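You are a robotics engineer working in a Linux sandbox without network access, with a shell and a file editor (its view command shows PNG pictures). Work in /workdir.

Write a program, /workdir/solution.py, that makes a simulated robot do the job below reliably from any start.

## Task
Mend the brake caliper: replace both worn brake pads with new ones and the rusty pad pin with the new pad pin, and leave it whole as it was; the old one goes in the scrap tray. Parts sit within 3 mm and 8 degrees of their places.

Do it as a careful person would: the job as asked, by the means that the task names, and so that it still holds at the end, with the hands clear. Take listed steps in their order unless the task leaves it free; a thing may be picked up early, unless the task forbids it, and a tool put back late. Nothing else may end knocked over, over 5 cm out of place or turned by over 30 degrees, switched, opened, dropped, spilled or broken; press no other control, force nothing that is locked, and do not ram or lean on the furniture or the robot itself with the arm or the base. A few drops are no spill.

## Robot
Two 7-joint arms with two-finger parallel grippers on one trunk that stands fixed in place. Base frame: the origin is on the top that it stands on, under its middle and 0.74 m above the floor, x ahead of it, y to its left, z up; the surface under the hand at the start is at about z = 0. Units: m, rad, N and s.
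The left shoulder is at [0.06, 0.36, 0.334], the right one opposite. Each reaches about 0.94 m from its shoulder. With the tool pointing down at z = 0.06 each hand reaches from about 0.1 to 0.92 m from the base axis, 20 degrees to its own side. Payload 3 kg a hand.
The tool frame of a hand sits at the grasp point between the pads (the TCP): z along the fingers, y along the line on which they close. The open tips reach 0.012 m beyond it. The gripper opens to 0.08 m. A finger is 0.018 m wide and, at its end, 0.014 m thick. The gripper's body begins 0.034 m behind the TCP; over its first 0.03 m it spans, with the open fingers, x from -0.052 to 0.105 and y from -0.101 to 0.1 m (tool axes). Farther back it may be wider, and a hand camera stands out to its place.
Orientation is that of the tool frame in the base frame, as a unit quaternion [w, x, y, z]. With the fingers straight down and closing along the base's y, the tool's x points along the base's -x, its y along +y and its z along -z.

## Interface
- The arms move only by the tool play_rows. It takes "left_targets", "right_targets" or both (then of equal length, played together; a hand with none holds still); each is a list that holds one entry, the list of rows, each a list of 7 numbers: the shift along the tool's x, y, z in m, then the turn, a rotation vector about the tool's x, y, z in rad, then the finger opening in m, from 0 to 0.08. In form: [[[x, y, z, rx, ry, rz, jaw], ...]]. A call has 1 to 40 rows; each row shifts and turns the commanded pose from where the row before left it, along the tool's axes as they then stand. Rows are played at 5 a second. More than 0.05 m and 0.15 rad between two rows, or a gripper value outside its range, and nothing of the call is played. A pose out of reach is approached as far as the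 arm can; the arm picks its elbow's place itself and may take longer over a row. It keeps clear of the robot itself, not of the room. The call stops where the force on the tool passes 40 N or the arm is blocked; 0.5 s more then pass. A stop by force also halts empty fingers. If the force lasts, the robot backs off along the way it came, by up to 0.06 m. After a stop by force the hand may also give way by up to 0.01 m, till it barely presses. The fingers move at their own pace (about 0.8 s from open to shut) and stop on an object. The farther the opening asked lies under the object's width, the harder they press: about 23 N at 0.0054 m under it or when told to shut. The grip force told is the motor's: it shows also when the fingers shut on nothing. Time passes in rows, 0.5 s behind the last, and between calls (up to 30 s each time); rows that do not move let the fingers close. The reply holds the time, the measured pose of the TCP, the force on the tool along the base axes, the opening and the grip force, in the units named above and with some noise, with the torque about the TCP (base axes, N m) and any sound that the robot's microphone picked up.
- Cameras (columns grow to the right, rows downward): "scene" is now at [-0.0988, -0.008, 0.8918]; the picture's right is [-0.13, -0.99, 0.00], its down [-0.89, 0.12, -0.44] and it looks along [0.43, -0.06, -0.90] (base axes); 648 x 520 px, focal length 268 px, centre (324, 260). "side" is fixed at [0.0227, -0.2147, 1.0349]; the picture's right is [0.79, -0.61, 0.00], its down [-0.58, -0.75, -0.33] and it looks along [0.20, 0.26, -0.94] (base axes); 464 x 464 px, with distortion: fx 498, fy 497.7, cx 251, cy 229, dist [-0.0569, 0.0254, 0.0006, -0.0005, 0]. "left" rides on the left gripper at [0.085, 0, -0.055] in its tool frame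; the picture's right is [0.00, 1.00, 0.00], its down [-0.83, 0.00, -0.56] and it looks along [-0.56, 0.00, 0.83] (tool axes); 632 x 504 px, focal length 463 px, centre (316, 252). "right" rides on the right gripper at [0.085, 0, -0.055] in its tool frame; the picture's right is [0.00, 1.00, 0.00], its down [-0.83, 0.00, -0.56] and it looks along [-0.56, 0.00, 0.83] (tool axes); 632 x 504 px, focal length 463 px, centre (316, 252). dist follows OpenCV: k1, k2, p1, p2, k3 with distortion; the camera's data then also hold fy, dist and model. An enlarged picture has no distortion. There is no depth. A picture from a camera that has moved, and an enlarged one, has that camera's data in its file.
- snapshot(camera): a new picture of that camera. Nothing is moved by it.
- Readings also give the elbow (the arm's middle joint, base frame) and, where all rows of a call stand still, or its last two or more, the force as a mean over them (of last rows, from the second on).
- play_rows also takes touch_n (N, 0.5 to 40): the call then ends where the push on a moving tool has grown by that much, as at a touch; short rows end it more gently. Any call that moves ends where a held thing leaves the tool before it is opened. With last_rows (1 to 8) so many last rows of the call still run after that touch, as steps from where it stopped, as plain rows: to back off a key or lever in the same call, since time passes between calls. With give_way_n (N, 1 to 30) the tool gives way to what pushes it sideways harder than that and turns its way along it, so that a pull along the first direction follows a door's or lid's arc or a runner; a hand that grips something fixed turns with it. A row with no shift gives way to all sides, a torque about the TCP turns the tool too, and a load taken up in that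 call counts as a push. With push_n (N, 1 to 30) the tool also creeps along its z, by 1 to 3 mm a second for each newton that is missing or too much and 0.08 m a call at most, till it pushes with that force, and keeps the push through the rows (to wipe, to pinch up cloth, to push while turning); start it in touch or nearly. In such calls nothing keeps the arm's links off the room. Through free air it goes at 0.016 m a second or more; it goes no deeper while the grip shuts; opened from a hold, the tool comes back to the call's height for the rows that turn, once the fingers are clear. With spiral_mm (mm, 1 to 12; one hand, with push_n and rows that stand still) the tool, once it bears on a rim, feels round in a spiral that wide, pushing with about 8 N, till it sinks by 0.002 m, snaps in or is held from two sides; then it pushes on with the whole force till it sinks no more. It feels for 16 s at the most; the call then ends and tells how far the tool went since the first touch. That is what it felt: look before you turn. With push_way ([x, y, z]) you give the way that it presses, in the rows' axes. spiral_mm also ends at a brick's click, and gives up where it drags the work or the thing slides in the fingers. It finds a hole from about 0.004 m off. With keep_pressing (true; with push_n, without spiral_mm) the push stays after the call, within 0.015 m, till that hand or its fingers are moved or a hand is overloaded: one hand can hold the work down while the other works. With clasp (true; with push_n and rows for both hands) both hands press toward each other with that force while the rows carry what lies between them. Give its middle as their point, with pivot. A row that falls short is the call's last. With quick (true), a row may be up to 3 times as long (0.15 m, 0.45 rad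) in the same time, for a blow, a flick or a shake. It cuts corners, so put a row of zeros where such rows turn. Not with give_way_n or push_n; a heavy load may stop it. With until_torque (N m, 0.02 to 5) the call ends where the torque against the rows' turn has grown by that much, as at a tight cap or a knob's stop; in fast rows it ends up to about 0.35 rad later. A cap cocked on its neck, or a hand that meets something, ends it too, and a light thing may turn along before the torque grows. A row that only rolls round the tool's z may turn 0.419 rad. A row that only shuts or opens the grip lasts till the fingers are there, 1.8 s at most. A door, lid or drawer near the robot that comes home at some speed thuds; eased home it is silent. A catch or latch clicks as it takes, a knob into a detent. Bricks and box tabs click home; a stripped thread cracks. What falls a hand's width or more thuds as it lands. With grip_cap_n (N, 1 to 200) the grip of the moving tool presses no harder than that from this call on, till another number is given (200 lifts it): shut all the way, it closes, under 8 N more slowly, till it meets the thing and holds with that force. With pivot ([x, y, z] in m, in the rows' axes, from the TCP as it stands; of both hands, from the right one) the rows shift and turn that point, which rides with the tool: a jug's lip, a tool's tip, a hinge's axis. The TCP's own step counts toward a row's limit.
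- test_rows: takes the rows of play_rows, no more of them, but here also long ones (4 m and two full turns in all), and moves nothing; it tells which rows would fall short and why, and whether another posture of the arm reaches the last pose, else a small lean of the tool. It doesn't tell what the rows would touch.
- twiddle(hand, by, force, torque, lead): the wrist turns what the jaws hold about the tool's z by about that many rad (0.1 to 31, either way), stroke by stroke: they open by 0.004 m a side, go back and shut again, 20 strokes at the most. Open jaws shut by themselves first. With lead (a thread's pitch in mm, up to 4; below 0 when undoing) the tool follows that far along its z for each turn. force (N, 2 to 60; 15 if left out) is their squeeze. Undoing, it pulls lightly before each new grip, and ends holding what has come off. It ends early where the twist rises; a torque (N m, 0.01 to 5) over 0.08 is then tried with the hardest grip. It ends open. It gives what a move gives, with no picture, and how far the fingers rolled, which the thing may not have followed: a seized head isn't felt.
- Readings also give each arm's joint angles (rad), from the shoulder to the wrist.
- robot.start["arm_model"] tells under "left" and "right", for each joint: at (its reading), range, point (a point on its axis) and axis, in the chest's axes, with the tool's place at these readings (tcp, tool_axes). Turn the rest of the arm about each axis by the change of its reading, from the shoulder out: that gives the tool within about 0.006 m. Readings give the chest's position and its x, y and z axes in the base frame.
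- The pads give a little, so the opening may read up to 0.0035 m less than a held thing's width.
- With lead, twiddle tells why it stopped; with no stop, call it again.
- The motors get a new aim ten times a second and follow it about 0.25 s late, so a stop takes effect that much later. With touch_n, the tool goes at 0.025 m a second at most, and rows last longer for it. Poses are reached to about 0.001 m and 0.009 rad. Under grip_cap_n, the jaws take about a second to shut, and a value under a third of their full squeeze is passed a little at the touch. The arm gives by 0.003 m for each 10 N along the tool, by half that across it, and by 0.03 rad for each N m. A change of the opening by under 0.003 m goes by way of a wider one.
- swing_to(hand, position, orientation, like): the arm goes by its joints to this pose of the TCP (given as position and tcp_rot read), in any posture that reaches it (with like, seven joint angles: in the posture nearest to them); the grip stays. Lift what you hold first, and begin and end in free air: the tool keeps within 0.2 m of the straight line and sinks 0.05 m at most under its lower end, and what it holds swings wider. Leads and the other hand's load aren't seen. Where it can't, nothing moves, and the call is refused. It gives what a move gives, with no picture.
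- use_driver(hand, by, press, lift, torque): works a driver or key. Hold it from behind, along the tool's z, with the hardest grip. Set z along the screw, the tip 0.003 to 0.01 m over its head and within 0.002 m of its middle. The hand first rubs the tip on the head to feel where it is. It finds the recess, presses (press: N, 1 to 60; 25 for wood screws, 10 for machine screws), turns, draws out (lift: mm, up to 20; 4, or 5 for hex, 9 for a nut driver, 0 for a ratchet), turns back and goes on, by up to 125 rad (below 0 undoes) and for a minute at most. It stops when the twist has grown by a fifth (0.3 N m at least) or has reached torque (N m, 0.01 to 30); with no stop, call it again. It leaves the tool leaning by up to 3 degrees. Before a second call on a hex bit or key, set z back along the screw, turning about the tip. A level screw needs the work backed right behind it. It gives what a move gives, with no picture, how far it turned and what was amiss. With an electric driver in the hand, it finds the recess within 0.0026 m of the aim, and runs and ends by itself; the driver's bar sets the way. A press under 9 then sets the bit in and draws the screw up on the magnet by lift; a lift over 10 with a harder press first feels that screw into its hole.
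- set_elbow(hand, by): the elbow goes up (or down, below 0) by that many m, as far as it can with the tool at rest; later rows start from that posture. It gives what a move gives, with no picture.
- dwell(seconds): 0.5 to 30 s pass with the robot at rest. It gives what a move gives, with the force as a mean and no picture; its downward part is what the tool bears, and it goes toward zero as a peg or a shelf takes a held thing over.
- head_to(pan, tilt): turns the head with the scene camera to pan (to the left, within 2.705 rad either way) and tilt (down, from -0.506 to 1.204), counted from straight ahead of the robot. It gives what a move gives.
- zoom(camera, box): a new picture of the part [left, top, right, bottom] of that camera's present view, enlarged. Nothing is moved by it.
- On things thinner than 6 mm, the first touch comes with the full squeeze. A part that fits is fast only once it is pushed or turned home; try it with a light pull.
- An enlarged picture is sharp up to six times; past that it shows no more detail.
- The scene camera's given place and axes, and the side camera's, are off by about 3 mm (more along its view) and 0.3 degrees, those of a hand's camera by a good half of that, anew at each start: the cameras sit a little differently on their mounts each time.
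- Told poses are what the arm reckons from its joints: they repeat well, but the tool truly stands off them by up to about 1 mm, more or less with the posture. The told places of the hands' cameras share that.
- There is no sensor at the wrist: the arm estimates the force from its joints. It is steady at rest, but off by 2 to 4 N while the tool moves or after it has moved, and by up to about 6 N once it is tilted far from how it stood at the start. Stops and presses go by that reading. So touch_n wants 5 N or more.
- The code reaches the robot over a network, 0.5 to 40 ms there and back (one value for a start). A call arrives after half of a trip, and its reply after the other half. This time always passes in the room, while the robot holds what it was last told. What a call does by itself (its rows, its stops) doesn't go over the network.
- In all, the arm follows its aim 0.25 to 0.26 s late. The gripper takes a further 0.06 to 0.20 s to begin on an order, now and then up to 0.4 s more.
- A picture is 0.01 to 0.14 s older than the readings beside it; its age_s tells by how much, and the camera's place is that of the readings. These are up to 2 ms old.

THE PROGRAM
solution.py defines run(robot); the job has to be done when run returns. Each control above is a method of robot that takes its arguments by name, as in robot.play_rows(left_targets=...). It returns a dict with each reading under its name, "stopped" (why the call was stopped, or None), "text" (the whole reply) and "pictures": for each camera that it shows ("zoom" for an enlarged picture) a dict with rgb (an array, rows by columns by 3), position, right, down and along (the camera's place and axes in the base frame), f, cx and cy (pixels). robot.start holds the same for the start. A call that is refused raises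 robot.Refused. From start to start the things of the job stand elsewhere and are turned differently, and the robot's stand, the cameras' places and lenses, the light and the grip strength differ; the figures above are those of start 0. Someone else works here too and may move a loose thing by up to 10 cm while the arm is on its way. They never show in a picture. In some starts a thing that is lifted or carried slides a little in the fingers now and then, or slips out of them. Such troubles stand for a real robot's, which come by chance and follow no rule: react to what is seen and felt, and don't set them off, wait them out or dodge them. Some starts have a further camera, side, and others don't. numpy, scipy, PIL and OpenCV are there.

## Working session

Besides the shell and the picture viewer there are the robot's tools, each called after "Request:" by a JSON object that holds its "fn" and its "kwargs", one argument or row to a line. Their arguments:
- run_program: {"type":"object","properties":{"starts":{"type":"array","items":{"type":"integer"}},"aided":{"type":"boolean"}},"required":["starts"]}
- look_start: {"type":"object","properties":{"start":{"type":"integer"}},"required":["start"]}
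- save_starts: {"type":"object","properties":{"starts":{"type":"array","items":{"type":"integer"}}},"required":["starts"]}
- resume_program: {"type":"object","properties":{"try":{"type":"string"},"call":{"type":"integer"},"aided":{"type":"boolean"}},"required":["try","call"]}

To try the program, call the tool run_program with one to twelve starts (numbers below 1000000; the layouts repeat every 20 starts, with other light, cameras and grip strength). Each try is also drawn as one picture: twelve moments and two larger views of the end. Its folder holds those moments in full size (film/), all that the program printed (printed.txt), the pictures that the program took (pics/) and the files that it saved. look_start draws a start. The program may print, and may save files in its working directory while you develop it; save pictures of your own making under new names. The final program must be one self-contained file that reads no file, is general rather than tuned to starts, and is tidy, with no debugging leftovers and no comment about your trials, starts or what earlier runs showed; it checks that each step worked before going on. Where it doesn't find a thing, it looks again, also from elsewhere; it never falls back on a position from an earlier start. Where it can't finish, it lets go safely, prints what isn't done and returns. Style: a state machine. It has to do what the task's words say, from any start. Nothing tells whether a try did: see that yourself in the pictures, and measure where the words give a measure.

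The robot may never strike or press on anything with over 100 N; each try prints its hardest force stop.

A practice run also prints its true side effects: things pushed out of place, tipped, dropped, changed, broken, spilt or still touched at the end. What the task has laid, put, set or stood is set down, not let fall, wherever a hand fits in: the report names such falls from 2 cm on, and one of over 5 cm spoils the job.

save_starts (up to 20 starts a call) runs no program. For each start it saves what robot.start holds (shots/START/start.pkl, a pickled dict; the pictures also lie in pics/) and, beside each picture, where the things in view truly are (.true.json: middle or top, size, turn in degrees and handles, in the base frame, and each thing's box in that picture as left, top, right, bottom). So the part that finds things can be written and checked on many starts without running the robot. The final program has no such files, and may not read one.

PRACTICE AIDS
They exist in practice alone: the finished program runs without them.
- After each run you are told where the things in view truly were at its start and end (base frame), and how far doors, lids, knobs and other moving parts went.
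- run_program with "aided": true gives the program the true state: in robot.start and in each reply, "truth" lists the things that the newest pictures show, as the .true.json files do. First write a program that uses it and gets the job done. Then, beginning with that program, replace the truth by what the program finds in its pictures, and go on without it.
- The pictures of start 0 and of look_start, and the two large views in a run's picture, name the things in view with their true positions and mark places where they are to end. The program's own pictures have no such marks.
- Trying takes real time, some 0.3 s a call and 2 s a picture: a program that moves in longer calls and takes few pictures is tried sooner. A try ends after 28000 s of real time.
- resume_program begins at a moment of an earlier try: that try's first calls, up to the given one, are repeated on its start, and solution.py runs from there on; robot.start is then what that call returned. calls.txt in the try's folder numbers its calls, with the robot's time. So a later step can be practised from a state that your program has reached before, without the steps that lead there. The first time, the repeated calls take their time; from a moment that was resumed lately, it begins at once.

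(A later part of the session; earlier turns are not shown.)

```bash
cd /workdir && cat src/60_plans.py; cat dev/mc.py; cat dev/harness.py; cat dev/mk.sh dev/lg.sh
```

```text
# ------------------------------------------------------------------------------------- planning

MOST_SLANT = 62.0
PIN_STANDOFF = PIN_LENGTH + 5


def shortfall(margin, needed, wanted):
    """From 0 where a margin is as wanted to 1 where it is just as needed; below that infinite."""
    return max(wanted - margin, 0) / (wanted - needed) if margin >= needed else np.inf


@dataclass(eq=False)
class Plan:
    """One way for an arm to do a step."""
    arm: Arm
    tools: list                 # the tool's poses at the place of work
    width: float                # of what is between the fingers
    cost: float
    way: np.ndarray             # the direction from which the hand comes and in which it leaves
    grip: Grip = None
    laid: list = ()             # the poses that a part takes while it is laid down
    seat: np.ndarray = None     # the pose in the caliper at which a part is let go
    onward: "Plan" = None       # the step after this one, which has to be possible as well
    opening: float = None       # the widest for which there is room

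    def __post_init__(self):
        roll = abs(self.arm.posture(self.tools[-1])[2])
        self.cost += slant(self.tools[-1]) / 15 + 3 * shortfall(180 - roll, 20, 55)
        self.cost += self.onward.cost if self.onward else 0

    def crowding(self, bench, *checks, slack=0.0):
        """The cost of how near points come to things; a check is points, gaps needed and wanted, and a weight."""
        cost = 0.0
        for points, needed, wanted, weight in checks:
            if cost < np.inf:
                points = np.reshape(points, (-1, 3))
                gap = min(points[:, 2].min(), bench.room(points, wanted), self.arm.neighbour.gaps(points, wanted).min())
                cost += weight * shortfall(gap + slack, needed, wanted)
        return cost

    def hindrance(self, bench, slack=0.0):
        """The cost of tight spots on the way in and at the place of work; infinite where there is no room."""
        tools = [self.tools[-1], *(backed(self.tools[0], self.way, back) for back in (0, 12, 30, 60, 100, 150, 210, 290))]
        if distance(self.tools[0], self.tools[-1]) > 5:
            tools += [backed(self.tools[-1], self.way, back) for back in (20, 50, 100, 160, 290)]
        tools = np.array(tools)
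        for spare, risk in ((12, 0.0), (6, 1.5)):
            self.opening = min(self.width + spare, 80.0)
            cost = risk + self.crowding(bench, (place(tools, finger_skin(self.opening)), 0.1, 1, 0.5), slack=slack)
            if cost < np.inf:
                break
        if self.laid and cost < np.inf:
            footprint = place(np.array(self.laid), points_along(self.arm.load.model.edges, 6)[0])
            footprint[..., 2] = footprint[..., 2].min() + 7
            cost += self.crowding(bench, (footprint, 2.5, 5, 2.5))
        if cost < np.inf:
            cost += self.crowding(bench, (place(tools, HAND_SKIN), 4, 20, 4), slack=2 * slack)
        if cost < np.inf:
            bones = np.array([self.arm.bones(tool) for tool in tools])
            spans = norm(bones[:, 0] - self.arm.shoulder, axis=1)
            cost += 8 * shortfall(spans.min(), 130, 300) + 3 * shortfall(720 - spans.max(), 5, 70)
            cost += self.crowding(bench, (bones, 45, 80, 4), slack=8 * slack)
        return cost + (self.onward.hindrance(bench, slack) if self.onward and cost < np.inf else 0)

    def resembles(self, other):
        apart = np.abs(self.tools[0] - other.tools[0])
        return self.arm is other.arm and apart[:, :3].max() < 0.2 and apart.max() < 10

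    def route(self, bench, start):
        """The lowest route with room from a pose to where the way in begins; empty if there is none."""
        for height in (TRAVEL_HEIGHT, 400, 500):
            route = self.arm.route(start, backed(self.tools[0], self.way), height)
            tools = np.array(route[1:-2])
            if self.crowding(bench, (place(tools, finger_skin(80)), 30, 31, 1), (place(tools, HAND_SKIN), 10, 11, 1),
                             ([self.arm.bones(tool) for tool in tools], 45, 46, 1)) < np.inf:
                return route
        return []

    def path(self, bench, start):
        """All the poses from a pose on, with those of the step after; empty if there is no route."""
        route, leaving = self.route(bench, start), backed(self.tools[-1], self.way)
        sequel = self.onward.path(bench, leaving) if self.onward else [leaving]
        return route and sequel and [*route, self.tools[0], self.tools[-1], leaving, *sequel]


def ways_in(tool):
    """Directions from which the hand may come to a pose, with their costs."""
    yield UP, 0.0
    if slant(tool) > 10:
        yield unit(UP - tool[:3, 2]), 0.5
        yield -tool[:3, 2], 1.0


def lookouts(arm, eye, target, rolls):
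    """Plans to hold the camera at the eye, with the target in the free upper part of its picture."""
    camera = shift(*eye) @ turn(*tipped(-UP, np.subtract(target, eye))) @ DOWN
    for roll in rolls:
        tool = camera @ turn(z=roll) @ turn(x=-15 if arm.load else -4) @ inv(arm.mount)
        yield Plan(arm, [tool], 80.0, norm(rotation_between(arm.aim, tool)) / 90, UP)


def vantages(spot):
    """Eyes and spots on the table to look at, in ever wider rings around a spot."""
    for aside, outward in (([(0, 0)], 0), (circle(150, 4), 0.4), (circle(240, 6), 1)):
        for offset in aside:
            eye = np.clip(spot[:2] + offset, (150, -380), (440, 380))
            yield np.append(eye, 480), np.append(spot[:2] + np.multiply(offset, outward), 0)


def fittings(arm, bench, part, grip, held):
    """Plans to bring a part that is held so to a free seat in the caliper."""
    if not grip.proper:
        return
    if part.model is PIN:
        choices = [(PIN_SEAT @ turn(x=roll), (PIN_STANDOFF, 1.5), 0.0) for roll in (0, -20, 20)]
        held = squared(held)
    else:
        choices = [(seat @ shift(z=height), (0,), height / 3) for seat in bench.free_seats(part) for height in (0, 6)]
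    for seat, stations, cost in choices:
        tools = [bench.caliper.pose @ seat @ shift(x) @ inv(held) for x in stations]
        if slant(tools[0]) < MOST_SLANT:
            yield Plan(arm, tools, grip.width, cost, UP, seat=seat)


def pickings(arm, bench, part):
    """Plans to pick a part up; those from which it gets to its place easily cost less."""
    depth = bench.depth_in_bore(part.pose) if part.model is PIN else 0
    guided = depth > 0 or part.model is PAD and part.pose[2, 2] > 0.95
    for grip in GRIPS[part.model]:
        tool = part.pose @ grip.pose
        if slant(tool) > MOST_SLANT:
            continue
        tools = [tool, shift(*bench.caliper.pose[:3, 0] * depth) @ tool]
        if part.seats:
            sequels = [(None, 12.0)] + [(plan, 0.0) for plan in fittings(arm, bench, part, grip, inv(grip.pose))]
        else:
            sequels = [(None, 10 * shortfall(norm((bench.tray.middle - arm.shoulder)[:2]), 0, 400))]
        for (way, detour), (onward, delay) in itertools.product([(UP, 0.0)] if guided else ways_in(tool), sequels):
            yield Plan(arm, tools, grip.width, grip.cost + detour + delay, way, grip, onward=onward)


def swing(load, pitch, lean):
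    """Poses of tool and pad while the pad, with its foot on the ground, hinges in the fingers to a lean."""
    hinge = place(load.pose, [PAD_HINGE])[0]
    tools, poses = [], []
    for angle in np.linspace(0, lean - pitch - lean_in_hand(load), 7):
        held = shift(*hinge) @ turn(y=angle) @ shift(*-hinge) @ load.pose
        pose = DOWN @ turn(y=pitch) @ held
        poses.append(PAD.resting(shift(*-place(pose, [(0, 0, -PAD_FOOT)])[0]) @ pose, -0.7))
        tools.append(poses[-1] @ inv(held))
    return tools, poses


def lean_in_hand(pad):
    """How far the foot of a held pad has swung toward the camera."""
    return np.degrees(np.arctan2(-pad.pose[0, 2], -pad.pose[2, 2]))


def ways_to_lay(load, grip):
    """Ways to lay a held part flat near the origin: the poses of the tool and of the part, and a cost."""
    if load.model is PAD and grip.proper:
        for side, pitch in itertools.product(SIDES, (20, 12, 0)):
            if 10 < pitch + side * lean_in_hand(load) < 70:
                yield *swing(load, side * pitch, side * 76), (20 - pitch) / 10 + (side < 0)
    axis = (DOWN @ load.pose)[:3, 0]
    for aim in [axis * (1, 1, 0)] if load.model is PIN else [UP, -UP]:
        levelling = tipped(axis, aim)
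        for angle in {min(norm(levelling), limit) for limit in (0, 15, 30, 45) if norm(levelling) - limit < 65}:
            for roll in (0, -20, 20) if load.model is PIN else (0,):
                pose = load.model.resting(turn(*unit(levelling) * angle) @ DOWN @ load.pose @ turn(x=roll), 0.3)
                yield [pose @ inv(load.pose)], [pose], (norm(levelling) - angle) / 8


def layings(arm, grip, spots):
    """Plans to lay the held part at each spot (a pose and a cost), with the hand turned every way."""
    ways = ways_to_lay(arm.load, grip)
    for (tools, poses, cost), (spot, remoteness), yaw in itertools.product(ways, spots, range(0, 360, 30)):
        frame = spot @ turn(z=yaw) @ shift(*-place(poses[-1], [arm.load.model.middle])[0, :2])
        yield Plan(arm, [frame @ tool for tool in tools], grip.width, cost + remoteness + (yaw % 90 > 0), UP,
                   laid=[frame @ pose for pose in poses])


def tray_spots(tray, model):
    """Spots in the tray; those that leave the most room for the other parts cost least."""
    best = (34, 0) if model is PIN else (24, 38)
    for x, y in itertools.product((-best[0], 0, best[0]), (-38, 0, 38)):
        yield tray.pose @ shift(x, y, TRAY_FLOOR), norm(np.abs((x, y)) - best) / 15
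exec(open('/workdir/dev/show.py').read().split("if __name__")[0])
class R: start=pickle.load(open('/workdir/shots/0/start.pkl','rb'))
arms=[Arm(R,'right'),Arm(R,'left')]
for a in arms: a.aim=a.parking
def bench_of(s,done=0):
    b=Bench(); t=truth_of(s)
    b.caliper.pose,b.holder.pose,b.tray.pose,b.obstacles[0].pose=t['caliper'],t['holder'],t['tray'],t['leaflet']
    b.obstacles[1].pose=shift(t['caliper'][0,3]+258,t['caliper'][1,3]+274)
    for k,p in enumerate(b.parts):
        p.pose=p.source.pose@p.berth if k>=done else (b.caliper.pose@p.seats[min(k-3,len(p.seats)-1)] if p.seats else None)
    return b
def best(b,plans):
    q=[(p.cost,n,False,p) for n,p in enumerate(plans) if p.cost<np.inf]; heapq.heapify(q)
    while q:
        c,n,ok,p=heapq.heappop(q)
        if ok:
            if p.path(b,p.arm.aim): return c,p
            continue
        c+=p.hindrance(b)
        if c<np.inf: heapq.heappush(q,(c,n,True,p))
    return np.inf,None
def desc(c,p): return 'NONE' if p is None else f'{p.arm.side[0]}{c:.1f}/s{slant(p.tools[0]):.0f}'+('+' if p.onward else '')


# ======================= development harness =======================
import pickle, time, traceback, builtins
np.set_printoptions(precision=1, suppress=True, linewidth=220)
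_LOG=[]; _PICS=[]; _FITS=[]; _ST={'t':0,'truth':None,'calls':0}
_NAMES={id(v):k for k,v in dict(PAD=PAD,PIN=PIN,CALIPER=CALIPER,HOLDER=HOLDER,TRAY=TRAY,LEAFLET=LEAFLET).items()}
def _log(*a): _LOG.append(' '.join(str(x) for x in a))
def print(*a): _log('!!',*a); builtins.print(*a)
def _six(a,b): return np.r_[(inv(a)@b)[:3,3],rotation_between(a,b)]
_picture=Arm.picture
def _pic(self,*a,**k):
    p=_picture(self,*a,**k); p.index=len(_PICS)
    job=_ST['job']
    _PICS.append(dict(jpg=cv2.imencode('.png',p.rgb,[cv2.IMWRITE_PNG_COMPRESSION,1])[1],f=p.focal,cx=p.centre[0]+.5,cy=p.centre[1]+.5,pose=p.pose,tool=self.tool,gap=self.gap,side=self.side,tag=_ST.get('state'),truth=_ST['truth'],
        load=self.load and (_NAMES[id(self.load.model)],self.load.pose),bench=[None if t.pose is None else t.pose.copy() for t in job.bench.things]))
    return p
Arm.picture=_pic
_fit=fit
def fit(model,pose,pictures,doubt,hiders=()):
    s=_fit(model,pose,pictures,doubt,hiders)
    _FITS.append((_NAMES.get(id(model),'fingers'),[p.index for p in pictures],pose,s.pose,s.match,s.in_view,s.weight,doubt))
    return s
def _true(part):
    t=_ST['truth'] or []; t=t if isinstance(t,list) else t.get('things',[])
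    k=[w for w in ('rusty','worn','new pad','new pin') if w in part.name][0]; k={'new pad':'new brake','new pin':'new pad pin'}.get(k,k)
    return ' true '+str([[round(1000*c) for c in x['centre']] for x in t if k in x['name']])
def _wrap(cls,name,label):
    f=getattr(cls,name)
    def g(self,*a,**k):
        n=len(_FITS); t=time.process_time(); r=f(self,*a,**k)
        fs=[x for x in _FITS[n:] if x[1]==_FITS[-1][1]]
        if fs:
            b=max(fs,key=lambda x:x[6]); _log('   ',name,label(self,a),b[0],'->',bool(r),f'w {b[6]:.2f} m {b[4]:.2f} v {b[5]:.2f} pic',b[1],'d',_six(b[2],b[3]),'at',b[3][:3,3],f'cpu {time.process_time()-t:.1f}')
        else: _log('   ',name,label(self,a),'->',bool(r))
        return r
    setattr(cls,name,g)
for _n in ('confirm','hunt_fixture','hunt_part'):
    if hasattr(Bench,_n): _wrap(Bench,_n,lambda s,a:a[0].name)
_wrap(Job,'find_part',lambda s,a:a[0].name+_true(a[0])); _wrap(Job,'see_load',lambda s,a:str(_six(DOWN,s.arm.load.pose))); _wrap(Arm,'calibrate',lambda s,a:s.side)
_best=Job.best_plan
def _bp(self,plans):
    t=time.process_time(); n=_ST.get('tests',0)
    try: p=_best(self,plans)
    except NoRoom: _log('    no plan; tests',_ST.get('tests',0)-n,f'cpu {time.process_time()-t:.1f}'); raise
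    T=p.tools[-1]; _log('    plan',p.arm.side,f'cost {p.cost:.1f}+{p.hindrance(self.bench):.1f} at',T[:3,3],f'head {heading(T):.0f} slant {slant(T):.0f} roll {p.arm.posture(T)[2]:.0f} way',p.way,'grip',p.grip and (p.grip.width,p.grip.cost,p.grip.proper),'onward',bool(p.onward),'tests',_ST.get('tests',0)-n,f'cpu {time.process_time()-t:.1f}')
    return p
Job.best_plan=_bp
def _state(name):
    f=getattr(Job,name)
    def g(self):
        _ST['state']=name
        if name!='choose': _log(f"[{_ST['t']:.0f}s call {_ST['calls']}]",name.upper(),self.part.name)
        return f(self)
    setattr(Job,name,g)
for _s in State:
    if _s is not State.END: _state(_s.name.lower())
class _Robot:
    def __init__(s,r):
        s.r=r; s.start=dict(r.start); s.Refused=r.Refused; s.start['pictures']=dict(s.start.get('pictures') or {})
        for h in ('left','right'):
            if h not in s.start['pictures']: s.start['pictures'][h]=r.snapshot(camera=h)['pictures'][h]
    def __getattr__(s,n):
        f=getattr(s.r,n)
        def g(**k):
            _ST['calls']+=1
            if n=='play_rows' and _INJECT:
                r=_inject(s,k)
                if r is not None: return r
            r=f(**k)
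            if r.get('truth'): _ST['truth']=r['truth']
            if n=='test_rows':
                _ST['tests']=_ST.get('tests',0)+1
                if 'fall short' in r['text']: _log('       x',r['text'][:170].replace('\n',' '))
            if n=='play_rows':
                _ST['t']=r['t']; h='left' if 'left_targets' in k else 'right'
                x=[l for l in r['text'].split('\n') if not l.startswith(('t:','left_','right_','chest','head','right joints','left joints','stops so far'))]
                F=np.array(r[h+'_contact_force'])
                if x or norm(F)>6.5 or 'touch_n' in k or 'grip_cap_n' in k:
                    _log('      ',h[0],r['t'],{a:b for a,b in k.items() if 'targets' not in a},'p',np.array(r[h+'_position'])*1000,'F',F,'gap',round(r[h+'_finger_gap']*1000,1),r[h+'_grasp_force'],[y[:150] if 'as much as' not in y else 'TOUCH' for y in x])
            return r
        return g
_INJECT=None
def run(robot):
    job=_ST['job']=Job(_Robot(robot))
    if '_prepare' in globals(): _prepare(job,robot)
    try: job.run()
    except Exception: print(traceback.format_exc())
    open('log.txt','w').write('\n'.join(_LOG)+'\n'); pickle.dump((_PICS,_FITS),open('log.pkl','wb'))
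#!/bin/sh
cd /workdir && cat src/*.py dev/harness.py "$@" > solution.py && python3 -c "import solution"
#!/bin/sh
# lg.sh run 'from-pattern' nlines
sed -n "/$2/,\$p" /workdir/runs/$1/log.txt | head -${3:-40} | sed -e 's/np.float64//g; s/the holder of the new parts //; s/the caliper //; s/the scrap tray //; s/way \[0. 0. 1.\] //; s/grip None onward False //; s/  */ /g; s/\[ /[/g; s/{.grip_cap_n.: 200.0}/G/; s/-> //; s/ cpu 0\.[01]$//' | cut -c1-${4:-200}
```

```bash
cd /workdir && cat src/70_job.py
```

```text
# -------------------------------------------------------------------------------------- the job

class State(Enum):
    SURVEY = auto()         # calibrate the cameras and look over the bench
    TAKE_STOCK = auto()     # see which way the caliper faces and where the parts sit
    CHOOSE = auto()         # decide what is to be done next
    SEARCH = auto()         # look for a missing thing from several sides
    APPROACH = auto()       # bring a hand over the part and look at it closely
    GRASP = auto()
    DRAW_OUT = auto()       # take the part clear and see how it sits in the fingers
    SCRAP = auto()
    FIT_PAD = auto()
    FIT_PIN = auto()
    SET_ASIDE = auto()      # lay a part on the table to take it anew
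    INSPECT = auto()        # look over the finished work
    GIVE_UP = auto()
    LEAVE = auto()
    END = auto()


OVERVIEW_EYE, BENCH_MIDDLE = np.array([330.0, 0.0, 700.0]), np.array([350.0, 0.0, 0.0])
HOVER = 60.0
MOST_SETBACKS = 9
MOST_STATES = 400
HINGE_GRIP, PAD_PUSH, PIN_PUSH = 6.0, 14.0, 26.0            # N
PROBES = ((0, 0), (0, -2), (0, 2), (1.8, 0), (-1.8, 0))     # where the pin's tip feels for the bore, in turn


class Job:
    """The state machine. Each state is the method of its name, which gives the next state."""

    def __init__(self, robot):
        self.arms = [Arm(robot, "right"), Arm(robot, "left")]
        self.bench = Bench()
        self.part = self.bench.parts[0]
        self.plan = None                    # of the latest pick
        self.attempt, self.failures = None, []      # the latest plan, and those that came to grief
        self.probes = itertools.cycle(PROBES)
        self.overview = None
        self.missing, self.last_seen = None, {}
        self.stock_taken = self.inspected = False

    def run(self):
        state = State.SURVEY
        for count in itertools.count():
            if count == MOST_STATES:
                state = State.GIVE_UP
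            try:
                state = getattr(self, state.name.lower())()
            except Trouble as trouble:
                state = self.after_trouble(state, trouble)
            if state is State.END:
                return

    def after_trouble(self, state, trouble):
        print(f"{state.name}, {self.part.name}: {trouble}")
        self.part.setbacks += 1
        if isinstance(trouble, Slipped):
            self.last_seen[self.part] = self.arm.tool[:3, 3]
            self.arm.load = None
        elif self.attempt:
            self.failures.append(self.attempt)
        if state is State.GIVE_UP:
            return State.LEAVE
        if self.part.setbacks > MOST_SETBACKS:
            return State.GIVE_UP
        return State.DRAW_OUT if self.arm.load else State.CHOOSE

    # Helpers of the states

    def best_plan(self, plans):
        """The cheapest of the plans that has room and is in reach. Its arm takes over; the other is parked."""
        self.attempt = None
        self.arm.withdraw()
        queue = [(plan.cost + (plan.arm is not self.arm), number, False, plan)
                 for number, plan in enumerate(plans) if plan.cost < np.inf]
        heapq.heapify(queue)
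        tests = 0
        while queue and tests < 60:
            cost, number, has_room, plan = heapq.heappop(queue)
            if not has_room:
                cost += plan.hindrance(self.bench) + 1.5 * sum(map(plan.resembles, self.failures))
                if cost < np.inf:
                    heapq.heappush(queue, (cost, number, True, plan))
                continue
            path = plan.path(self.bench, plan.arm.aim)
            if path and plan.arm is not self.arm:
                self.arm.park()
                self.arm = plan.arm
            tests += 1
            if path and self.arm.reaches(path):
                self.attempt = plan
                return plan
        raise NoRoom("no hand has room for it")

    def go_in(self, plan, short=0.0):
        """Brings the hand to this far before the plan's first pose."""
        self.arm.move(*plan.route(self.bench, self.arm.aim), pace=FAST)
        self.arm.way_out = plan.way
        self.arm.move(backed(plan.tools[0], plan.way, short))
        self.arm.settle()

    def look_from(self, eye, target, rolls=range(0, 360, 30), same_arm=False):
        arms = [self.arm] if same_arm or self.arm.load else self.arms
        plan = self.best_plan(plan for arm in arms for plan in lookouts(arm, eye, target, rolls))
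        if not self.arm.load:
            self.arm.opening = 80.0
        self.go_in(plan)

    def look_over(self, fixture):
        """Looks down on a fixture and finds it anew, as it may have been moved."""
        away = unit((fixture.middle - self.bench.caliper.middle) * (1, 1, 0))
        self.look_from(fixture.middle * (1, 1, 0) + 30 * away + (0, 0, 400), fixture.middle)
        return self.bench.hunt_fixture(fixture, self.arm, fixture.middle, 110)

    def confirm(self, thing, doubt):
        return self.bench.confirm(thing, [self.arm.picture(thing.middle, thing.model.radius + 12)], doubt)

    def miss(self, thing):
        """Leads to the search for a thing that is not where it was."""
        if thing.pose is not None:
            self.last_seen[thing] = thing.middle
        if thing in self.bench.parts:
            thing.pose = None
        self.missing = thing
        return State.SEARCH

    def find_part(self, part, spot):
        """Looks for a part around a spot. What looks like it has to do so from a second side as well."""
        for flat in (True, False):
            sighting, first = self.bench.hunt_part(part, self.arm, spot, flat)
            if sighting.weight > SURE_MATCH[part.model] + 0.08:
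                break
        if sighting.weight < SURE_MATCH[part.model] - 0.05:
            return False
        middle, corners = place(sighting.pose, [part.model.middle])[0], place(sighting.pose, part.model.corners)
        eyes = [eye for eye, _ in vantages(middle) if 100 < norm(eye - first.pose[:3, 3]) < 260]
        self.look_from(min(eyes, key=lambda eye: self.bench.hidden_share(corners, eye)), middle, same_arm=True)
        second = self.arm.picture(middle, part.model.radius + 20)
        sighting = self.bench.either_face(part, sighting.pose, [first, second], LOOSE_DOUBT)
        if sighting.weight < SURE_MATCH[part.model]:
            return False
        self.bench.note(part, sighting.pose)
        return True

    def see_load(self):
        """Sees how the part sits in the fingers now."""
        arm, load = self.arm, self.arm.load
        picture = arm.picture(place(arm.tool, [load.middle])[0], load.model.radius + 8, past_load=False)
        sightings = [fit(load.model, arm.tool @ load.pose, [picture], doubt) for doubt in HELD_DOUBTS[load.model]]
        best = max(sighting.weight for sighting in sightings)
        sighting = next(sighting for sighting in sightings if sighting.weight > best - 0.02)
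        if sighting.weight < LEAST_MATCH[load.model]:
            return False
        load.pose = inv(arm.tool) @ sighting.pose
        return True

    def plan_to_fit(self):
        """Sees the caliper with the hand that holds the part, and plans the fit; None if the grip does not allow it."""
        self.look_over(self.bench.caliper)
        self.see_load()
        with contextlib.suppress(NoRoom):
            return self.best_plan(fittings(self.arm, self.bench, self.part, self.plan.grip, self.arm.load.pose))
        return None

    def check_place(self, fixture, doubt):
        """Looks whether the part has stayed where it was put."""
        if not self.look_over(fixture):
            return self.miss(fixture)
        return State.CHOOSE if self.confirm(self.part, doubt) else self.miss(self.part)

    def let_go(self, opening):
        self.bench.note(self.part, self.arm.tool @ self.arm.load.pose)
        self.arm.open(opening)

    def lay_down(self, plan):
        """From over its spot: sets the part on the ground, lets a pad hinge down flat, and lets go."""
        arm = self.arm
        arm.move(backed(plan.tools[0], UP, 35))
        if arm.feel(plan.tools[0]) and distance(arm.tool, plan.tools[0]) > 15:
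            raise Trouble("something is in the way where it was to lie")
        if len(plan.tools) > 1:
            arm.squeeze(HINGE_GRIP)
            arm.move(*plan.tools[1:], pace=GENTLE)
            arm.load.pose = inv(plan.tools[-1]) @ plan.laid[-1]
        self.let_go(plan.opening)
        arm.withdraw()

    def table_spots(self):
        spots = self.bench.bare_spots(self.overview)
        costs = [norm((spot - self.bench.caliper.middle)[:2]) / 100 + abs(spot[1]) / 100 for spot in spots]
        return [(shift(*spots[index]), costs[index]) for index in np.argsort(costs)[:40]]

    # The states

    def survey(self):
        self.arms[1].park()
        for arm in self.arms:
            arm.calibrate()
        self.look_from(OVERVIEW_EYE, BENCH_MIDDLE, rolls=(90, 270))
        self.overview = self.arm.picture()
        for thing in self.bench.fixtures + self.bench.obstacles:
            self.bench.hunt_fixture(thing, self.arm, BENCH_MIDDLE, 330)
        return State.CHOOSE

    def take_stock(self):
        caliper, rusty_pin = self.bench.caliper, self.bench.parts[0]
        aside = np.append(circle(20, 7)[self.part.setbacks % 7] * self.part.setbacks, 240)
        self.look_from(caliper.middle + aside, caliper.middle)
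        pictures = [self.arm.picture(caliper.middle, CALIPER.radius)]
        if not self.bench.confirm(caliper, pictures, STANDING_DOUBT):
            return self.miss(caliper)
        poses = [caliper.pose, caliper.pose @ turn(z=180)]
        matches = [self.bench.sighting(rusty_pin, pose @ PIN_SEAT, pictures, (2, 1, 1, 1, 1, 1)).match for pose in poses]
        if max(matches) < 1.3 * min(matches):
            raise Trouble("it is not clear on which side its head is")
        caliper.pose = poses[np.argmax(matches)]
        for part in self.bench.parts:
            part.pose = part.source.pose @ part.berth
        self.stock_taken = True
        return State.CHOOSE

    def choose(self):
        if self.overview is None:
            return State.SURVEY
        for fixture in self.bench.fixtures:
            if fixture.pose is None:
                return self.miss(fixture)
        if not self.stock_taken:
            return State.TAKE_STOCK
        if self.arm.load:
            if not self.part.seats:
                return State.SCRAP
            return State.FIT_PIN if self.part.model is PIN else State.FIT_PAD
        for part in self.bench.parts:
            if not self.bench.is_done(part):
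                self.part, self.inspected = part, False
                return self.miss(part) if part.pose is None else State.APPROACH
        return State.LEAVE if self.inspected else State.INSPECT

    def search(self):
        thing, bench = self.missing, self.bench
        if thing in bench.parts:
            for fixture in (bench.holder, bench.tray):
                if not self.look_over(fixture):
                    return self.miss(fixture)
        for eye, spot in vantages(self.last_seen.get(thing, BENCH_MIDDLE)):
            with contextlib.suppress(NoRoom):
                self.look_from(eye, spot)
                if self.find_part(thing, spot) if thing in bench.parts else bench.hunt_fixture(thing, self.arm, spot, 170):
                    return State.CHOOSE
        print(f"SEARCH: {thing.name} is nowhere to be seen")
        return State.GIVE_UP

    def approach(self):
        part, bearer = self.part, self.bench.bearer(self.part)
        part.pose = self.bench.grounded(part)
        self.plan = self.best_plan(plan for arm in self.arms for plan in pickings(arm, self.bench, part))
        self.arm.opening = max(self.plan.opening, 36.0)
        self.go_in(self.plan, HOVER)
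        if bearer in (self.bench.caliper, self.bench.holder) and not self.confirm(bearer, STANDING_DOUBT):
            return self.miss(bearer)
        hidden = part.model is PIN and self.bench.depth_in_bore(part.pose) > 0
        if not hidden and not self.confirm(part, SEATED_DOUBT if bearer is part.source else LOOSE_DOUBT):
            return self.miss(part)
        part.pose = self.bench.grounded(part)
        planned, tool = self.plan.tools[0], part.pose @ self.plan.grip.pose
        self.plan.tools = [tool]
        if distance(planned, tool) > 8 or self.plan.hindrance(self.bench, slack=1.0) == np.inf:
            raise Trouble("it does not lie as it seemed to")
        return State.GRASP

    def grasp(self):
        arm, part, grip = self.arm, self.part, self.plan.grip
        tool = self.plan.tools[0]
        arm.opening = self.plan.opening
        arm.move(backed(tool, self.plan.way, HOVER - 5), backed(tool, self.plan.way, 30))
        if arm.feel(tool) and distance(arm.tool, tool) > 2.5:
            self.miss(part)
            raise Trouble("the fingers met something on their way to it")
        arm.squeeze()
        if not grip.width - 3.5 < arm.gap < grip.width + 1.5:
            arm.open(self.plan.opening)
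            self.miss(part)
            raise Trouble("the fingers did not close on it as they should")
        held = inv(arm.tool) @ part.pose
        arm.load, part.pose = Thing(part.name, part.model, squared(held) if part.model is PIN else held), None
        return State.DRAW_OUT

    def draw_out(self):
        arm = self.arm
        depth = self.bench.depth_in_bore(arm.tool @ arm.load.pose) if self.part.model is PIN else 0
        if depth > 0:
            arm.move(shift(*self.bench.caliper.pose[:3, 0] * (depth + 8)) @ arm.aim, pace=GENTLE)
        else:
            arm.move(backed(arm.aim, arm.way_out, 40), pace=GENTLE)
        arm.withdraw()
        arm.settle()
        self.see_load()
        return State.CHOOSE

    def scrap(self):
        arm, tray, grip = self.arm, self.bench.tray, self.plan.grip
        if not self.look_over(tray):
            return self.miss(tray)
        self.see_load()
        plan = self.best_plan(layings(arm, grip, tray_spots(tray, self.part.model)))
        self.go_in(plan, HOVER)
        sighting = self.bench.sighting(tray, tray.pose, [arm.picture()], STANDING_DOUBT)
        if sighting.in_view > 0.15 and (sighting.match < 0.3 or distance(sighting.pose, tray.pose) > 8):
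            raise Trouble("the scrap tray has been moved")
        self.lay_down(plan)
        return self.check_place(tray, (12, 8, 8, 10, 20, 10))

    def fit_pad(self):
        arm, part, caliper = self.arm, self.part, self.bench.caliper
        plan = self.plan_to_fit()
        if plan is None:
            return State.SET_ASIDE
        self.go_in(plan, 75)
        self.confirm(caliper, STANDING_DOUBT)
        if not self.see_load():
            raise Trouble("it is not seen clearly in the fingers")

        def tool(inward, height):
            return caliper.pose @ plan.seat @ shift(-inward, 0, height - plan.seat[2, 3]) @ inv(arm.load.pose)

        # The foot enters well clear of the housing's edge, then moves out so that the lining passes the disc.
        arm.move(tool(2, 70), tool(2, 58), pace=GENTLE)
        arm.settle()
        arm.feel(tool(2, 54), tool(2, 31), tool(-0.6, 29), tool(-0.6, 22), tool(0, 16), tool(0, plan.seat[2, 3] - 1),
                 force=PAD_PUSH)
        if distance(arm.tool, tool(0, 0)) > 12:
            raise Trouble("it caught on its way into the caliper")
        self.let_go(plan.opening)
        self.bench.note(part, tool(0, 0.5) @ inv(arm.tool) @ part.pose)
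        arm.move(backed(arm.aim, UP, 20), pace=GENTLE)
        return self.check_place(caliper, SEATED_DOUBT)

    def fit_pin(self):
        arm, caliper = self.arm, self.bench.caliper
        plan = self.plan_to_fit()
        if plan is None:
            return State.SET_ASIDE
        probe = np.array(next(self.probes))

        def tool(outward, aside=probe):
            return caliper.pose @ shift(outward, *aside) @ plan.seat @ inv(squared(arm.load.pose))

        self.go_in(plan, 80)
        arm.move(backed(plan.tools[-1], UP, 50))
        arm.settle()
        self.confirm(caliper, STANDING_DOUBT)
        arm.move(backed(tool(PIN_STANDOFF + 8), UP, 40), tool(PIN_STANDOFF + 8))
        arm.settle()
        if not self.see_load():
            raise Trouble("it is not seen clearly in the fingers")
        arm.move(tool(PIN_STANDOFF + 4), tool(PIN_STANDOFF), pace=GENTLE)
        arm.settle()
        if arm.feel(tool(PIN_STANDOFF - 2), tool(PIN_LENGTH - 6), pace=CREEPING, force=10):
            raise Trouble("its tip missed the bore")
        if arm.feel(tool(18, probe / 2), force=15) or arm.feel(tool(10, probe / 2), pace=CREEPING, force=15):
            raise Trouble("it caught on its way through the pads")
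        arm.feel(tool(-4, probe / 2), pace=CREEPING, force=PIN_PUSH)
        self.let_go(plan.opening)
        arm.move(backed(arm.aim, UP, 15), pace=GENTLE)
        return self.check_place(caliper, SEATED_DOUBT)

    def set_aside(self):
        arm, grip = self.arm, self.plan.grip
        plans = list(layings(arm, grip, self.table_spots()))
        if self.part.model is PIN:
            for plan in plans:
                plan.cost += 2 * (1 - plan.laid[-1][:3, 0] @ self.bench.caliper.pose[:3, 0])
        plan = self.best_plan(plans)
        self.go_in(plan, 35)
        self.lay_down(plan)
        return self.miss(self.part)

    def inspect(self):
        self.inspected = True
        for fixture, doubt in ((self.bench.caliper, SEATED_DOUBT), (self.bench.tray, LOOSE_DOUBT)):
            if not self.look_over(fixture):
                return self.miss(fixture)
            for part in self.bench.riders(fixture):
                if not self.confirm(part, doubt):
                    return self.miss(part)
        return State.CHOOSE

    def give_up(self):
        if self.arm.load:
            self.set_aside()
        return State.LEAVE

    def leave(self):
        try:
            self.arm.park()
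        except Trouble as trouble:
            print(f"The hand could not be parked: {trouble}")
        undone = [f"{part.name} is not in {'its seat' if part.seats else 'the scrap tray'}"
                  for part in self.bench.parts if not self.bench.is_done(part)]
        print("Not done: " + "; ".join(undone) + "." if undone else
              "Done: the new pads and the new pin are in the caliper, the old ones in the scrap tray.")
        return State.END


def run(robot):
    Job(robot).run()
```

```bash
cd /workdir && cat src/30_vision.py; cat dev/show.py dev/common.py dev/sub.py; nproc; free -g
```

```text
# --------------------------------------------------------------------------------------- seeing

class Picture:
    """A picture of a hand camera, with that camera's pose and the things that ride in front of it."""

    def __init__(self, shot, pose, foreground=()):
        self.rgb, self.focal, self.pose, self.foreground = shot["rgb"], shot["f"], pose, foreground
        self.centre = np.array([shot["cx"], shot["cy"]]) - 0.5
        self.size = np.array(self.rgb.shape[1::-1])
        self.tones = cv2.GaussianBlur(16 * np.sqrt(self.rgb.astype(np.float32) + 8), (0, 0), 0.8)

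    def pixels(self, points):
        seen = place(inv(self.pose), points)
        return seen[:, :2] / np.maximum(seen[:, 2:], 1.0) * self.focal + self.centre

    def shows(self, points, hiders=()):
        """Which points lie in the picture, with none of the hiders in front of them."""
        pixels = self.pixels(points)
        shown = ((pixels > 4) & (pixels < self.size - 5)).all(1)
        for hider in (*self.foreground, *hiders):
            shown[shown] = ~hider.covers(points[shown], self.pose[:3, 3])
        return shown

    def edges_across(self, pixels, along, reach):
        """The clearest edges within reach across lines: their offsets in pixels and their weights."""
        across = along[:, ::-1] * (1, -1)
        steps = np.arange(-reach - 2, reach + 3)

        def strip(aside):
            grid = pixels[:, None] + across[:, None] * steps[:, None] + along[:, None] * aside
            return cv2.remap(self.tones, grid.astype(np.float32), None, cv2.INTER_LINEAR,
                             borderMode=cv2.BORDER_REPLICATE)

        strips = [strip(aside) for aside in (-3, -1, 1, 3)]
        mean = sum(strips) / 4
        contrast = norm(mean[:, 2:] - mean[:, :-2], axis=2) / 2
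        askew = norm(strips[3] + strips[2] - strips[1] - strips[0], axis=2)[:, 2:-2] / 8
        before, here, after = contrast[:, :-2], contrast[:, 1:-1], contrast[:, 2:]
        strength = np.where((here >= before) & (here > after), here - 1.5 * askew, 0)
        offsets = steps[2:-2] + np.clip(0.5 * (before - after) / np.minimum(before - 2 * here + after, -1e-6), -1, 1)
        best = np.argsort(-strength, axis=1)[:, :6]
        strength = np.maximum(np.take_along_axis(strength, best, 1) - 0.7, 0)
        return np.take_along_axis(offsets, best, 1), strength / (strength + 2)


def edge_evidence(model, pose, picture, doubt, hiders):
    """For points on the model's outline: how they move across it with a nudge of the pose,
    and the offsets (mm) and weights of the picture's edges near them. Also the share that is in view."""
    eye = (inv(pose) @ picture.pose)[:3, 3]
    points, directions = model.outline(eye, model.radius / 30)
    shown = picture.shows(place(pose, points), hiders)
    if shown.sum() < 20:
        return None
    points, directions = points[shown], directions[shown]
    pixels = picture.pixels(place(pose, points))
    along = unit(picture.pixels(place(pose, points + 0.1 * directions)) - pixels)
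    scale = picture.focal / norm(eye - model.middle)
    moved = np.stack([picture.pixels(place(pose @ nudge(six), points)) - pixels for six in 0.01 * np.eye(6)], 1)
    slopes = (moved * (along[:, None, ::-1] * (1, -1))).sum(-1) / (0.01 * scale)
    reach = np.percentile(norm(slopes * doubt, axis=1), 90) * 1.2 + 1
    offsets, weights = picture.edges_across(pixels, along, max(4, int(reach * scale)))
    return (slopes, offsets / scale, weights, np.full(len(points), max(0.25, 0.8 / scale))), shown.mean()


def best_nudge(evidence, starts, stiffness, drift):
    """Pulls the outline onto the edges from each start; gives the best nudge and how well it fits."""
    slopes, offsets, weights, grain = evidence
    products = (slopes[:, :, None] * slopes[:, None, :]).reshape(-1, 36)
    nudges = starts
    for blur in (6, 4, 3, 2, 1.5, 1, 1, 1):
        misses = (offsets - (nudges @ slopes.T)[..., None]).astype(np.float32)
        votes = weights / np.square(1 + np.square(misses / (1.5 * blur * grain[:, None]).astype(np.float32)))
        chosen = votes.argmax(-1)[..., None]
        votes, misses = (np.take_along_axis(values, chosen, -1)[..., 0] for values in (votes, misses))
        scores = votes.mean(1)
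        pulls = votes * 2000 / len(slopes)
        matrices = (pulls @ products).reshape(-1, 6, 6) + np.diag(stiffness)
        forces = (pulls * misses) @ slopes - (nudges + drift) * stiffness
        nudges = nudges + np.linalg.solve(matrices, forces[..., None])[..., 0]
        nudges = nudges[np.argsort(-scores)[:max(4, 2 * len(nudges) // 3)]]
    return nudges[0], scores.max()


@dataclass
class Sighting:
    pose: np.ndarray
    match: float = 0.0          # how well the outline in view lies on edges
    in_view: float = 0.0        # the share of the outline that is in view
    extent: int = 0             # the number of its points in view

    @property
    def merit(self):
        """Of two sightings in the same pictures, the one that explains more edges is the better."""
        return (self.weight - 0.25) * self.extent

    @property
    def weight(self):
        return self.match * 1.15 * self.in_view / (self.in_view + 0.15)


def fit(model, pose, pictures, doubt, hiders=()):
    """Lays the model over the pictures, near a pose that may be off by the doubt (a nudge)."""
    doubt = np.array(doubt, float)
    chance = np.random.default_rng(0)
    drift = np.zeros(6)
    for share, count in ((1.0, 80), (0.25, 12), (0.05, 1)):
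        found = list(filter(None, (edge_evidence(model, pose, each, doubt * share, hiders) for each in pictures)))
        if not found:
            return Sighting(pose)
        evidence, in_view = zip(*found)
        starts = chance.uniform(-1, 1, (count, 6)) * doubt * share
        starts[0] = 0
        step, match = best_nudge([np.concatenate(each) for each in zip(*evidence)], starts, 4 / doubt ** 2, drift)
        pose, drift = pose @ nudge(step), drift + step
    return Sighting(pose, match, max(in_view), sum(len(slopes) for slopes, *_ in evidence))


class EdgeMap:
    """The edges of a picture, laid on a level square of the room and sorted by their direction."""
    DIRECTIONS = 12

    def __init__(self, picture, middle, radius, cell):
        self.eye, self.middle, self.radius, self.cell = picture.pose[:3, 3], np.array(middle, float), radius, cell
        self.count = int(2 * radius / cell)
        axis = np.arange(self.count) * cell - radius
        spots = np.stack(np.meshgrid(axis, axis, [0.0]), -1).reshape(-1, 3) + self.middle
        pixels = picture.pixels(spots).reshape(self.count, self.count, 2).astype(np.float32)
        blur = 0.5 * cell * picture.focal / norm(self.eye - self.middle)
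        tones = cv2.remap(cv2.GaussianBlur(picture.tones, (0, 0), blur), pixels, None, cv2.INTER_LINEAR,
                          borderMode=cv2.BORDER_REPLICATE)
        dx, dy = cv2.Sobel(tones, -1, 1, 0), cv2.Sobel(tones, -1, 0, 1)
        edges = cv2.Canny(dx.astype(np.int16), dy.astype(np.int16), 14, 28, L2gradient=True) > 0
        edges &= picture.shows(spots).reshape(edges.shape)
        angles = 0.5 * np.arctan2((2 * dx * dy).sum(-1), (dx * dx - dy * dy).sum(-1)) + np.pi / 2
        layers = []
        for angle in np.arange(self.DIRECTIONS) * np.pi / self.DIRECTIONS:
            alike = edges & (np.abs(np.sin(angles - angle)) < 0.3)
            layers.append(np.exp(-np.square(np.minimum(
                cv2.distanceTransform((~alike).astype(np.uint8), cv2.DIST_L2, 3), 20) / 2)))
        clutter = cv2.GaussianBlur(np.mean(layers, axis=0), (0, 0), 5)
        self.layers = np.array(layers) - 0.7 * clutter

    def scores(self, model, pose, offsets):
        """How well the outline lies on edges, with the pose shifted by each pair of offsets in y and x."""
        points, directions = model.outline(place(inv(pose), [self.eye])[0], model.radius / 6)
        points, directions = place(pose, points) - self.eye, directions @ pose[:3, :3].T
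        runs = directions[:, :2] - points[:, :2] * directions[:, 2:] / points[:, 2:]
        layer = np.round(np.arctan2(runs[:, 1], runs[:, 0]) * self.DIRECTIONS / np.pi).astype(int) % self.DIRECTIONS
        stretch = (self.middle[2] - self.eye[2]) / points[:, 2, None, None]
        spots = (points[:, :2, None] + offsets) * stretch + (self.eye - self.middle)[:2, None]
        cells = np.clip(np.round((spots + self.radius) / self.cell).astype(int), 0, self.count - 1)
        rows = (layer[:, None] * self.count + cells[:, 1]) * self.count
        return self.layers.take(rows[:, :, None] + cells[:, 0, None, :]).sum(0) / (len(points) + 8)

    def likely_poses(self, model, attitudes, count):
        """The poses that fit best anywhere on the map, of attitudes that stand at the origin."""
        offsets = np.arange(model.radius / 2 - self.radius, self.radius - model.radius / 2, 2 * self.cell)
        found = []
        for attitude in attitudes:
            pose = shift(*(self.middle - place(attitude, [model.middle])[0])[:2]) @ attitude
            scores = self.scores(model, pose, offsets)
            rows, columns = np.nonzero((scores == cv2.dilate(scores, np.ones((7, 7)))) & (scores > 0.15))
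            found += [(scores[r, c], offsets[c], offsets[r], pose) for r, c in zip(rows, columns)]
        poses = []
        for _, x, y, pose in sorted(found, key=lambda entry: -entry[0]):
            pose = shift(x, y) @ pose
            if all(distance(pose, other) > 6 * self.cell or norm(rotation_between(pose, other)) > 20 for other in poses):
                poses.append(pose)
                if len(poses) == count:
                    break
        return poses


# usage: show.py run pic pic ...   draws the last fits of those pictures
exec(open('/workdir/dev/common.py').read())
M=dict(PAD=PAD,PIN=PIN,CALIPER=CALIPER,HOLDER=HOLDER,TRAY=TRAY,LEAFLET=LEAFLET)
def load(run):
    return pickle.load(open(sorted(glob.glob(f'/workdir/runs/{run}*/log.pkl'),key=len)[0],'rb'))
def pic_of(d,fg=True,ld=False):
    p=Picture(dict(rgb=cv2.imdecode(d['jpg'],1),f=d['f'],cx=d['cx'],cy=d['cy']),d['pose'])
    p.foreground=[Thing('f',fingers(d['gap']),d['tool'])] if fg else []
    if ld and d['load']: p.foreground.append(Thing('l',M[d['load'][0]],d['tool']@d['load'][1]))
    return p
if __name__=='__main__':
    P,F=load(sys.argv[1]); ims=[]
    for a in sys.argv[2:]:
        raw=a.endswith('r'); i=int(a.rstrip('r'))
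        d=P[i]; p=pic_of(d); fs=[f for f in F if i in f[1] and f[0] in M]
        best={}
        for f in fs:
            if f[0] not in best or f[6]>best[f[0]][6]: best[f[0]]=f
        ims.append(draw(p,[] if raw else [(M[n],f[3]) for n,f in best.items()],f"{i} {d['tag']} "+' '.join(f'{n} {f[6]:.2f}' for n,f in best.items())))
    cols=2 if len(ims)<=4 else 3
    while len(ims)%cols: ims.append(np.zeros_like(ims[0]))
    ims=[cv2.resize(i,ims[0].shape[1::-1]) for i in ims]
    out=np.vstack([np.hstack(ims[k:k+cols]) for k in range(0,len(ims),cols)])
    if out.shape[1]>1500: out=cv2.resize(out,None,fx=1500/out.shape[1],fy=1500/out.shape[1],interpolation=cv2.INTER_AREA)
    cv2.imwrite('/workdir/dev/out.png',out)
import glob,pickle,sys,time,json,os
for f in sorted(glob.glob('/workdir/src/*.py')): exec(compile(open(f).read(),f,'exec'))
sys.path.insert(0,'/workdir/tools'); from mont import mont
np.set_printoptions(precision=2,suppress=True,linewidth=200)
def mm(T):
    T=np.array(T,float).copy(); T[:3,3]*=1000; return T
def six(a,b):
    return np.r_[(inv(a)@b)[:3,3],rotation_between(a,b)]
def draw(pic,items,text='',scale=1,hiders=()):
    im=cv2.cvtColor(pic.rgb,cv2.COLOR_RGB2BGR)
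    if scale!=1: im=cv2.resize(im,None,fx=scale,fy=scale,interpolation=cv2.INTER_CUBIC)
    cols=[(0,255,255),(255,0,255),(255,255,0),(0,255,0),(0,0,255),(255,255,255),(255,0,0)]
    for k,(model,pose) in enumerate(items):
        pts,_=model.outline((inv(pose)@pic.pose)[:3,3],model.radius/30)
        if not len(pts): continue
        P=place(pose,pts); P=P[pic.shows(P,hiders)]
        for u,v in (pic.pixels(P)+.5)*scale-.5: cv2.circle(im,(int(round(u*16)),int(round(v*16))),12,cols[k%7],-1,cv2.LINE_AA,4)
    cv2.putText(im,text,(5,18),0,0.55,(0,0,0),3); cv2.putText(im,text,(5,18),0,0.55,(0,255,255),1)
    return im
def mount_of(start,h='right'):
    d=pickle.load(open(f'/workdir/shots/{start}/start.pkl','rb'))
    pose=fit(fingers(80),np.eye(4),[Picture(d['pictures'][h],CAMERA_MOUNT)],(6,4,6,.1,.1,.1)).pose
    return inv(pose)@CAMERA_MOUNT
def truth_of(start):
    T={}
    for f in glob.glob(f'/workdir/shots/{start%20}/pics/*.true.json'):
        t=json.load(open(f))['things']
        if len(t)>len(T): T=t
    g=lambda n:[t for t in T if t['name']==n]
    c=np.mean([t['centre'] for t in g('worn brake pad')],0)*1000
    h=np.mean([t['centre'] for t in g('new brake pad')],0)*1000
    tr=g('scrap tray')[0]; l=g('brake leaflet')[0]
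    return dict(caliper=shift(c[0],c[1],BORE_HEIGHT)@turn(z=-105),holder=shift(h[0],h[1])@turn(z=g('new brake pad')[0]['yaw'])@shift(y=-25),
        tray=shift(*np.array(tr['top'][:2])*1000)@turn(z=tr['yaw']),leaflet=shift(*np.array(l['centre'][:2])*1000)@turn(z=l['yaw'])@shift(y=-96.5))
def sub(p,*pairs):
    s=open(p).read()
    for a,b in pairs:
        assert s.count(a)==1,(p,a,s.count(a))
        s=s.replace(a,b)
    open(p,'w').write(s)
2
               total        used        free      shared  buff/cache   available
Mem:               3           0           3           0           0           3
Swap:              0           0           0
```

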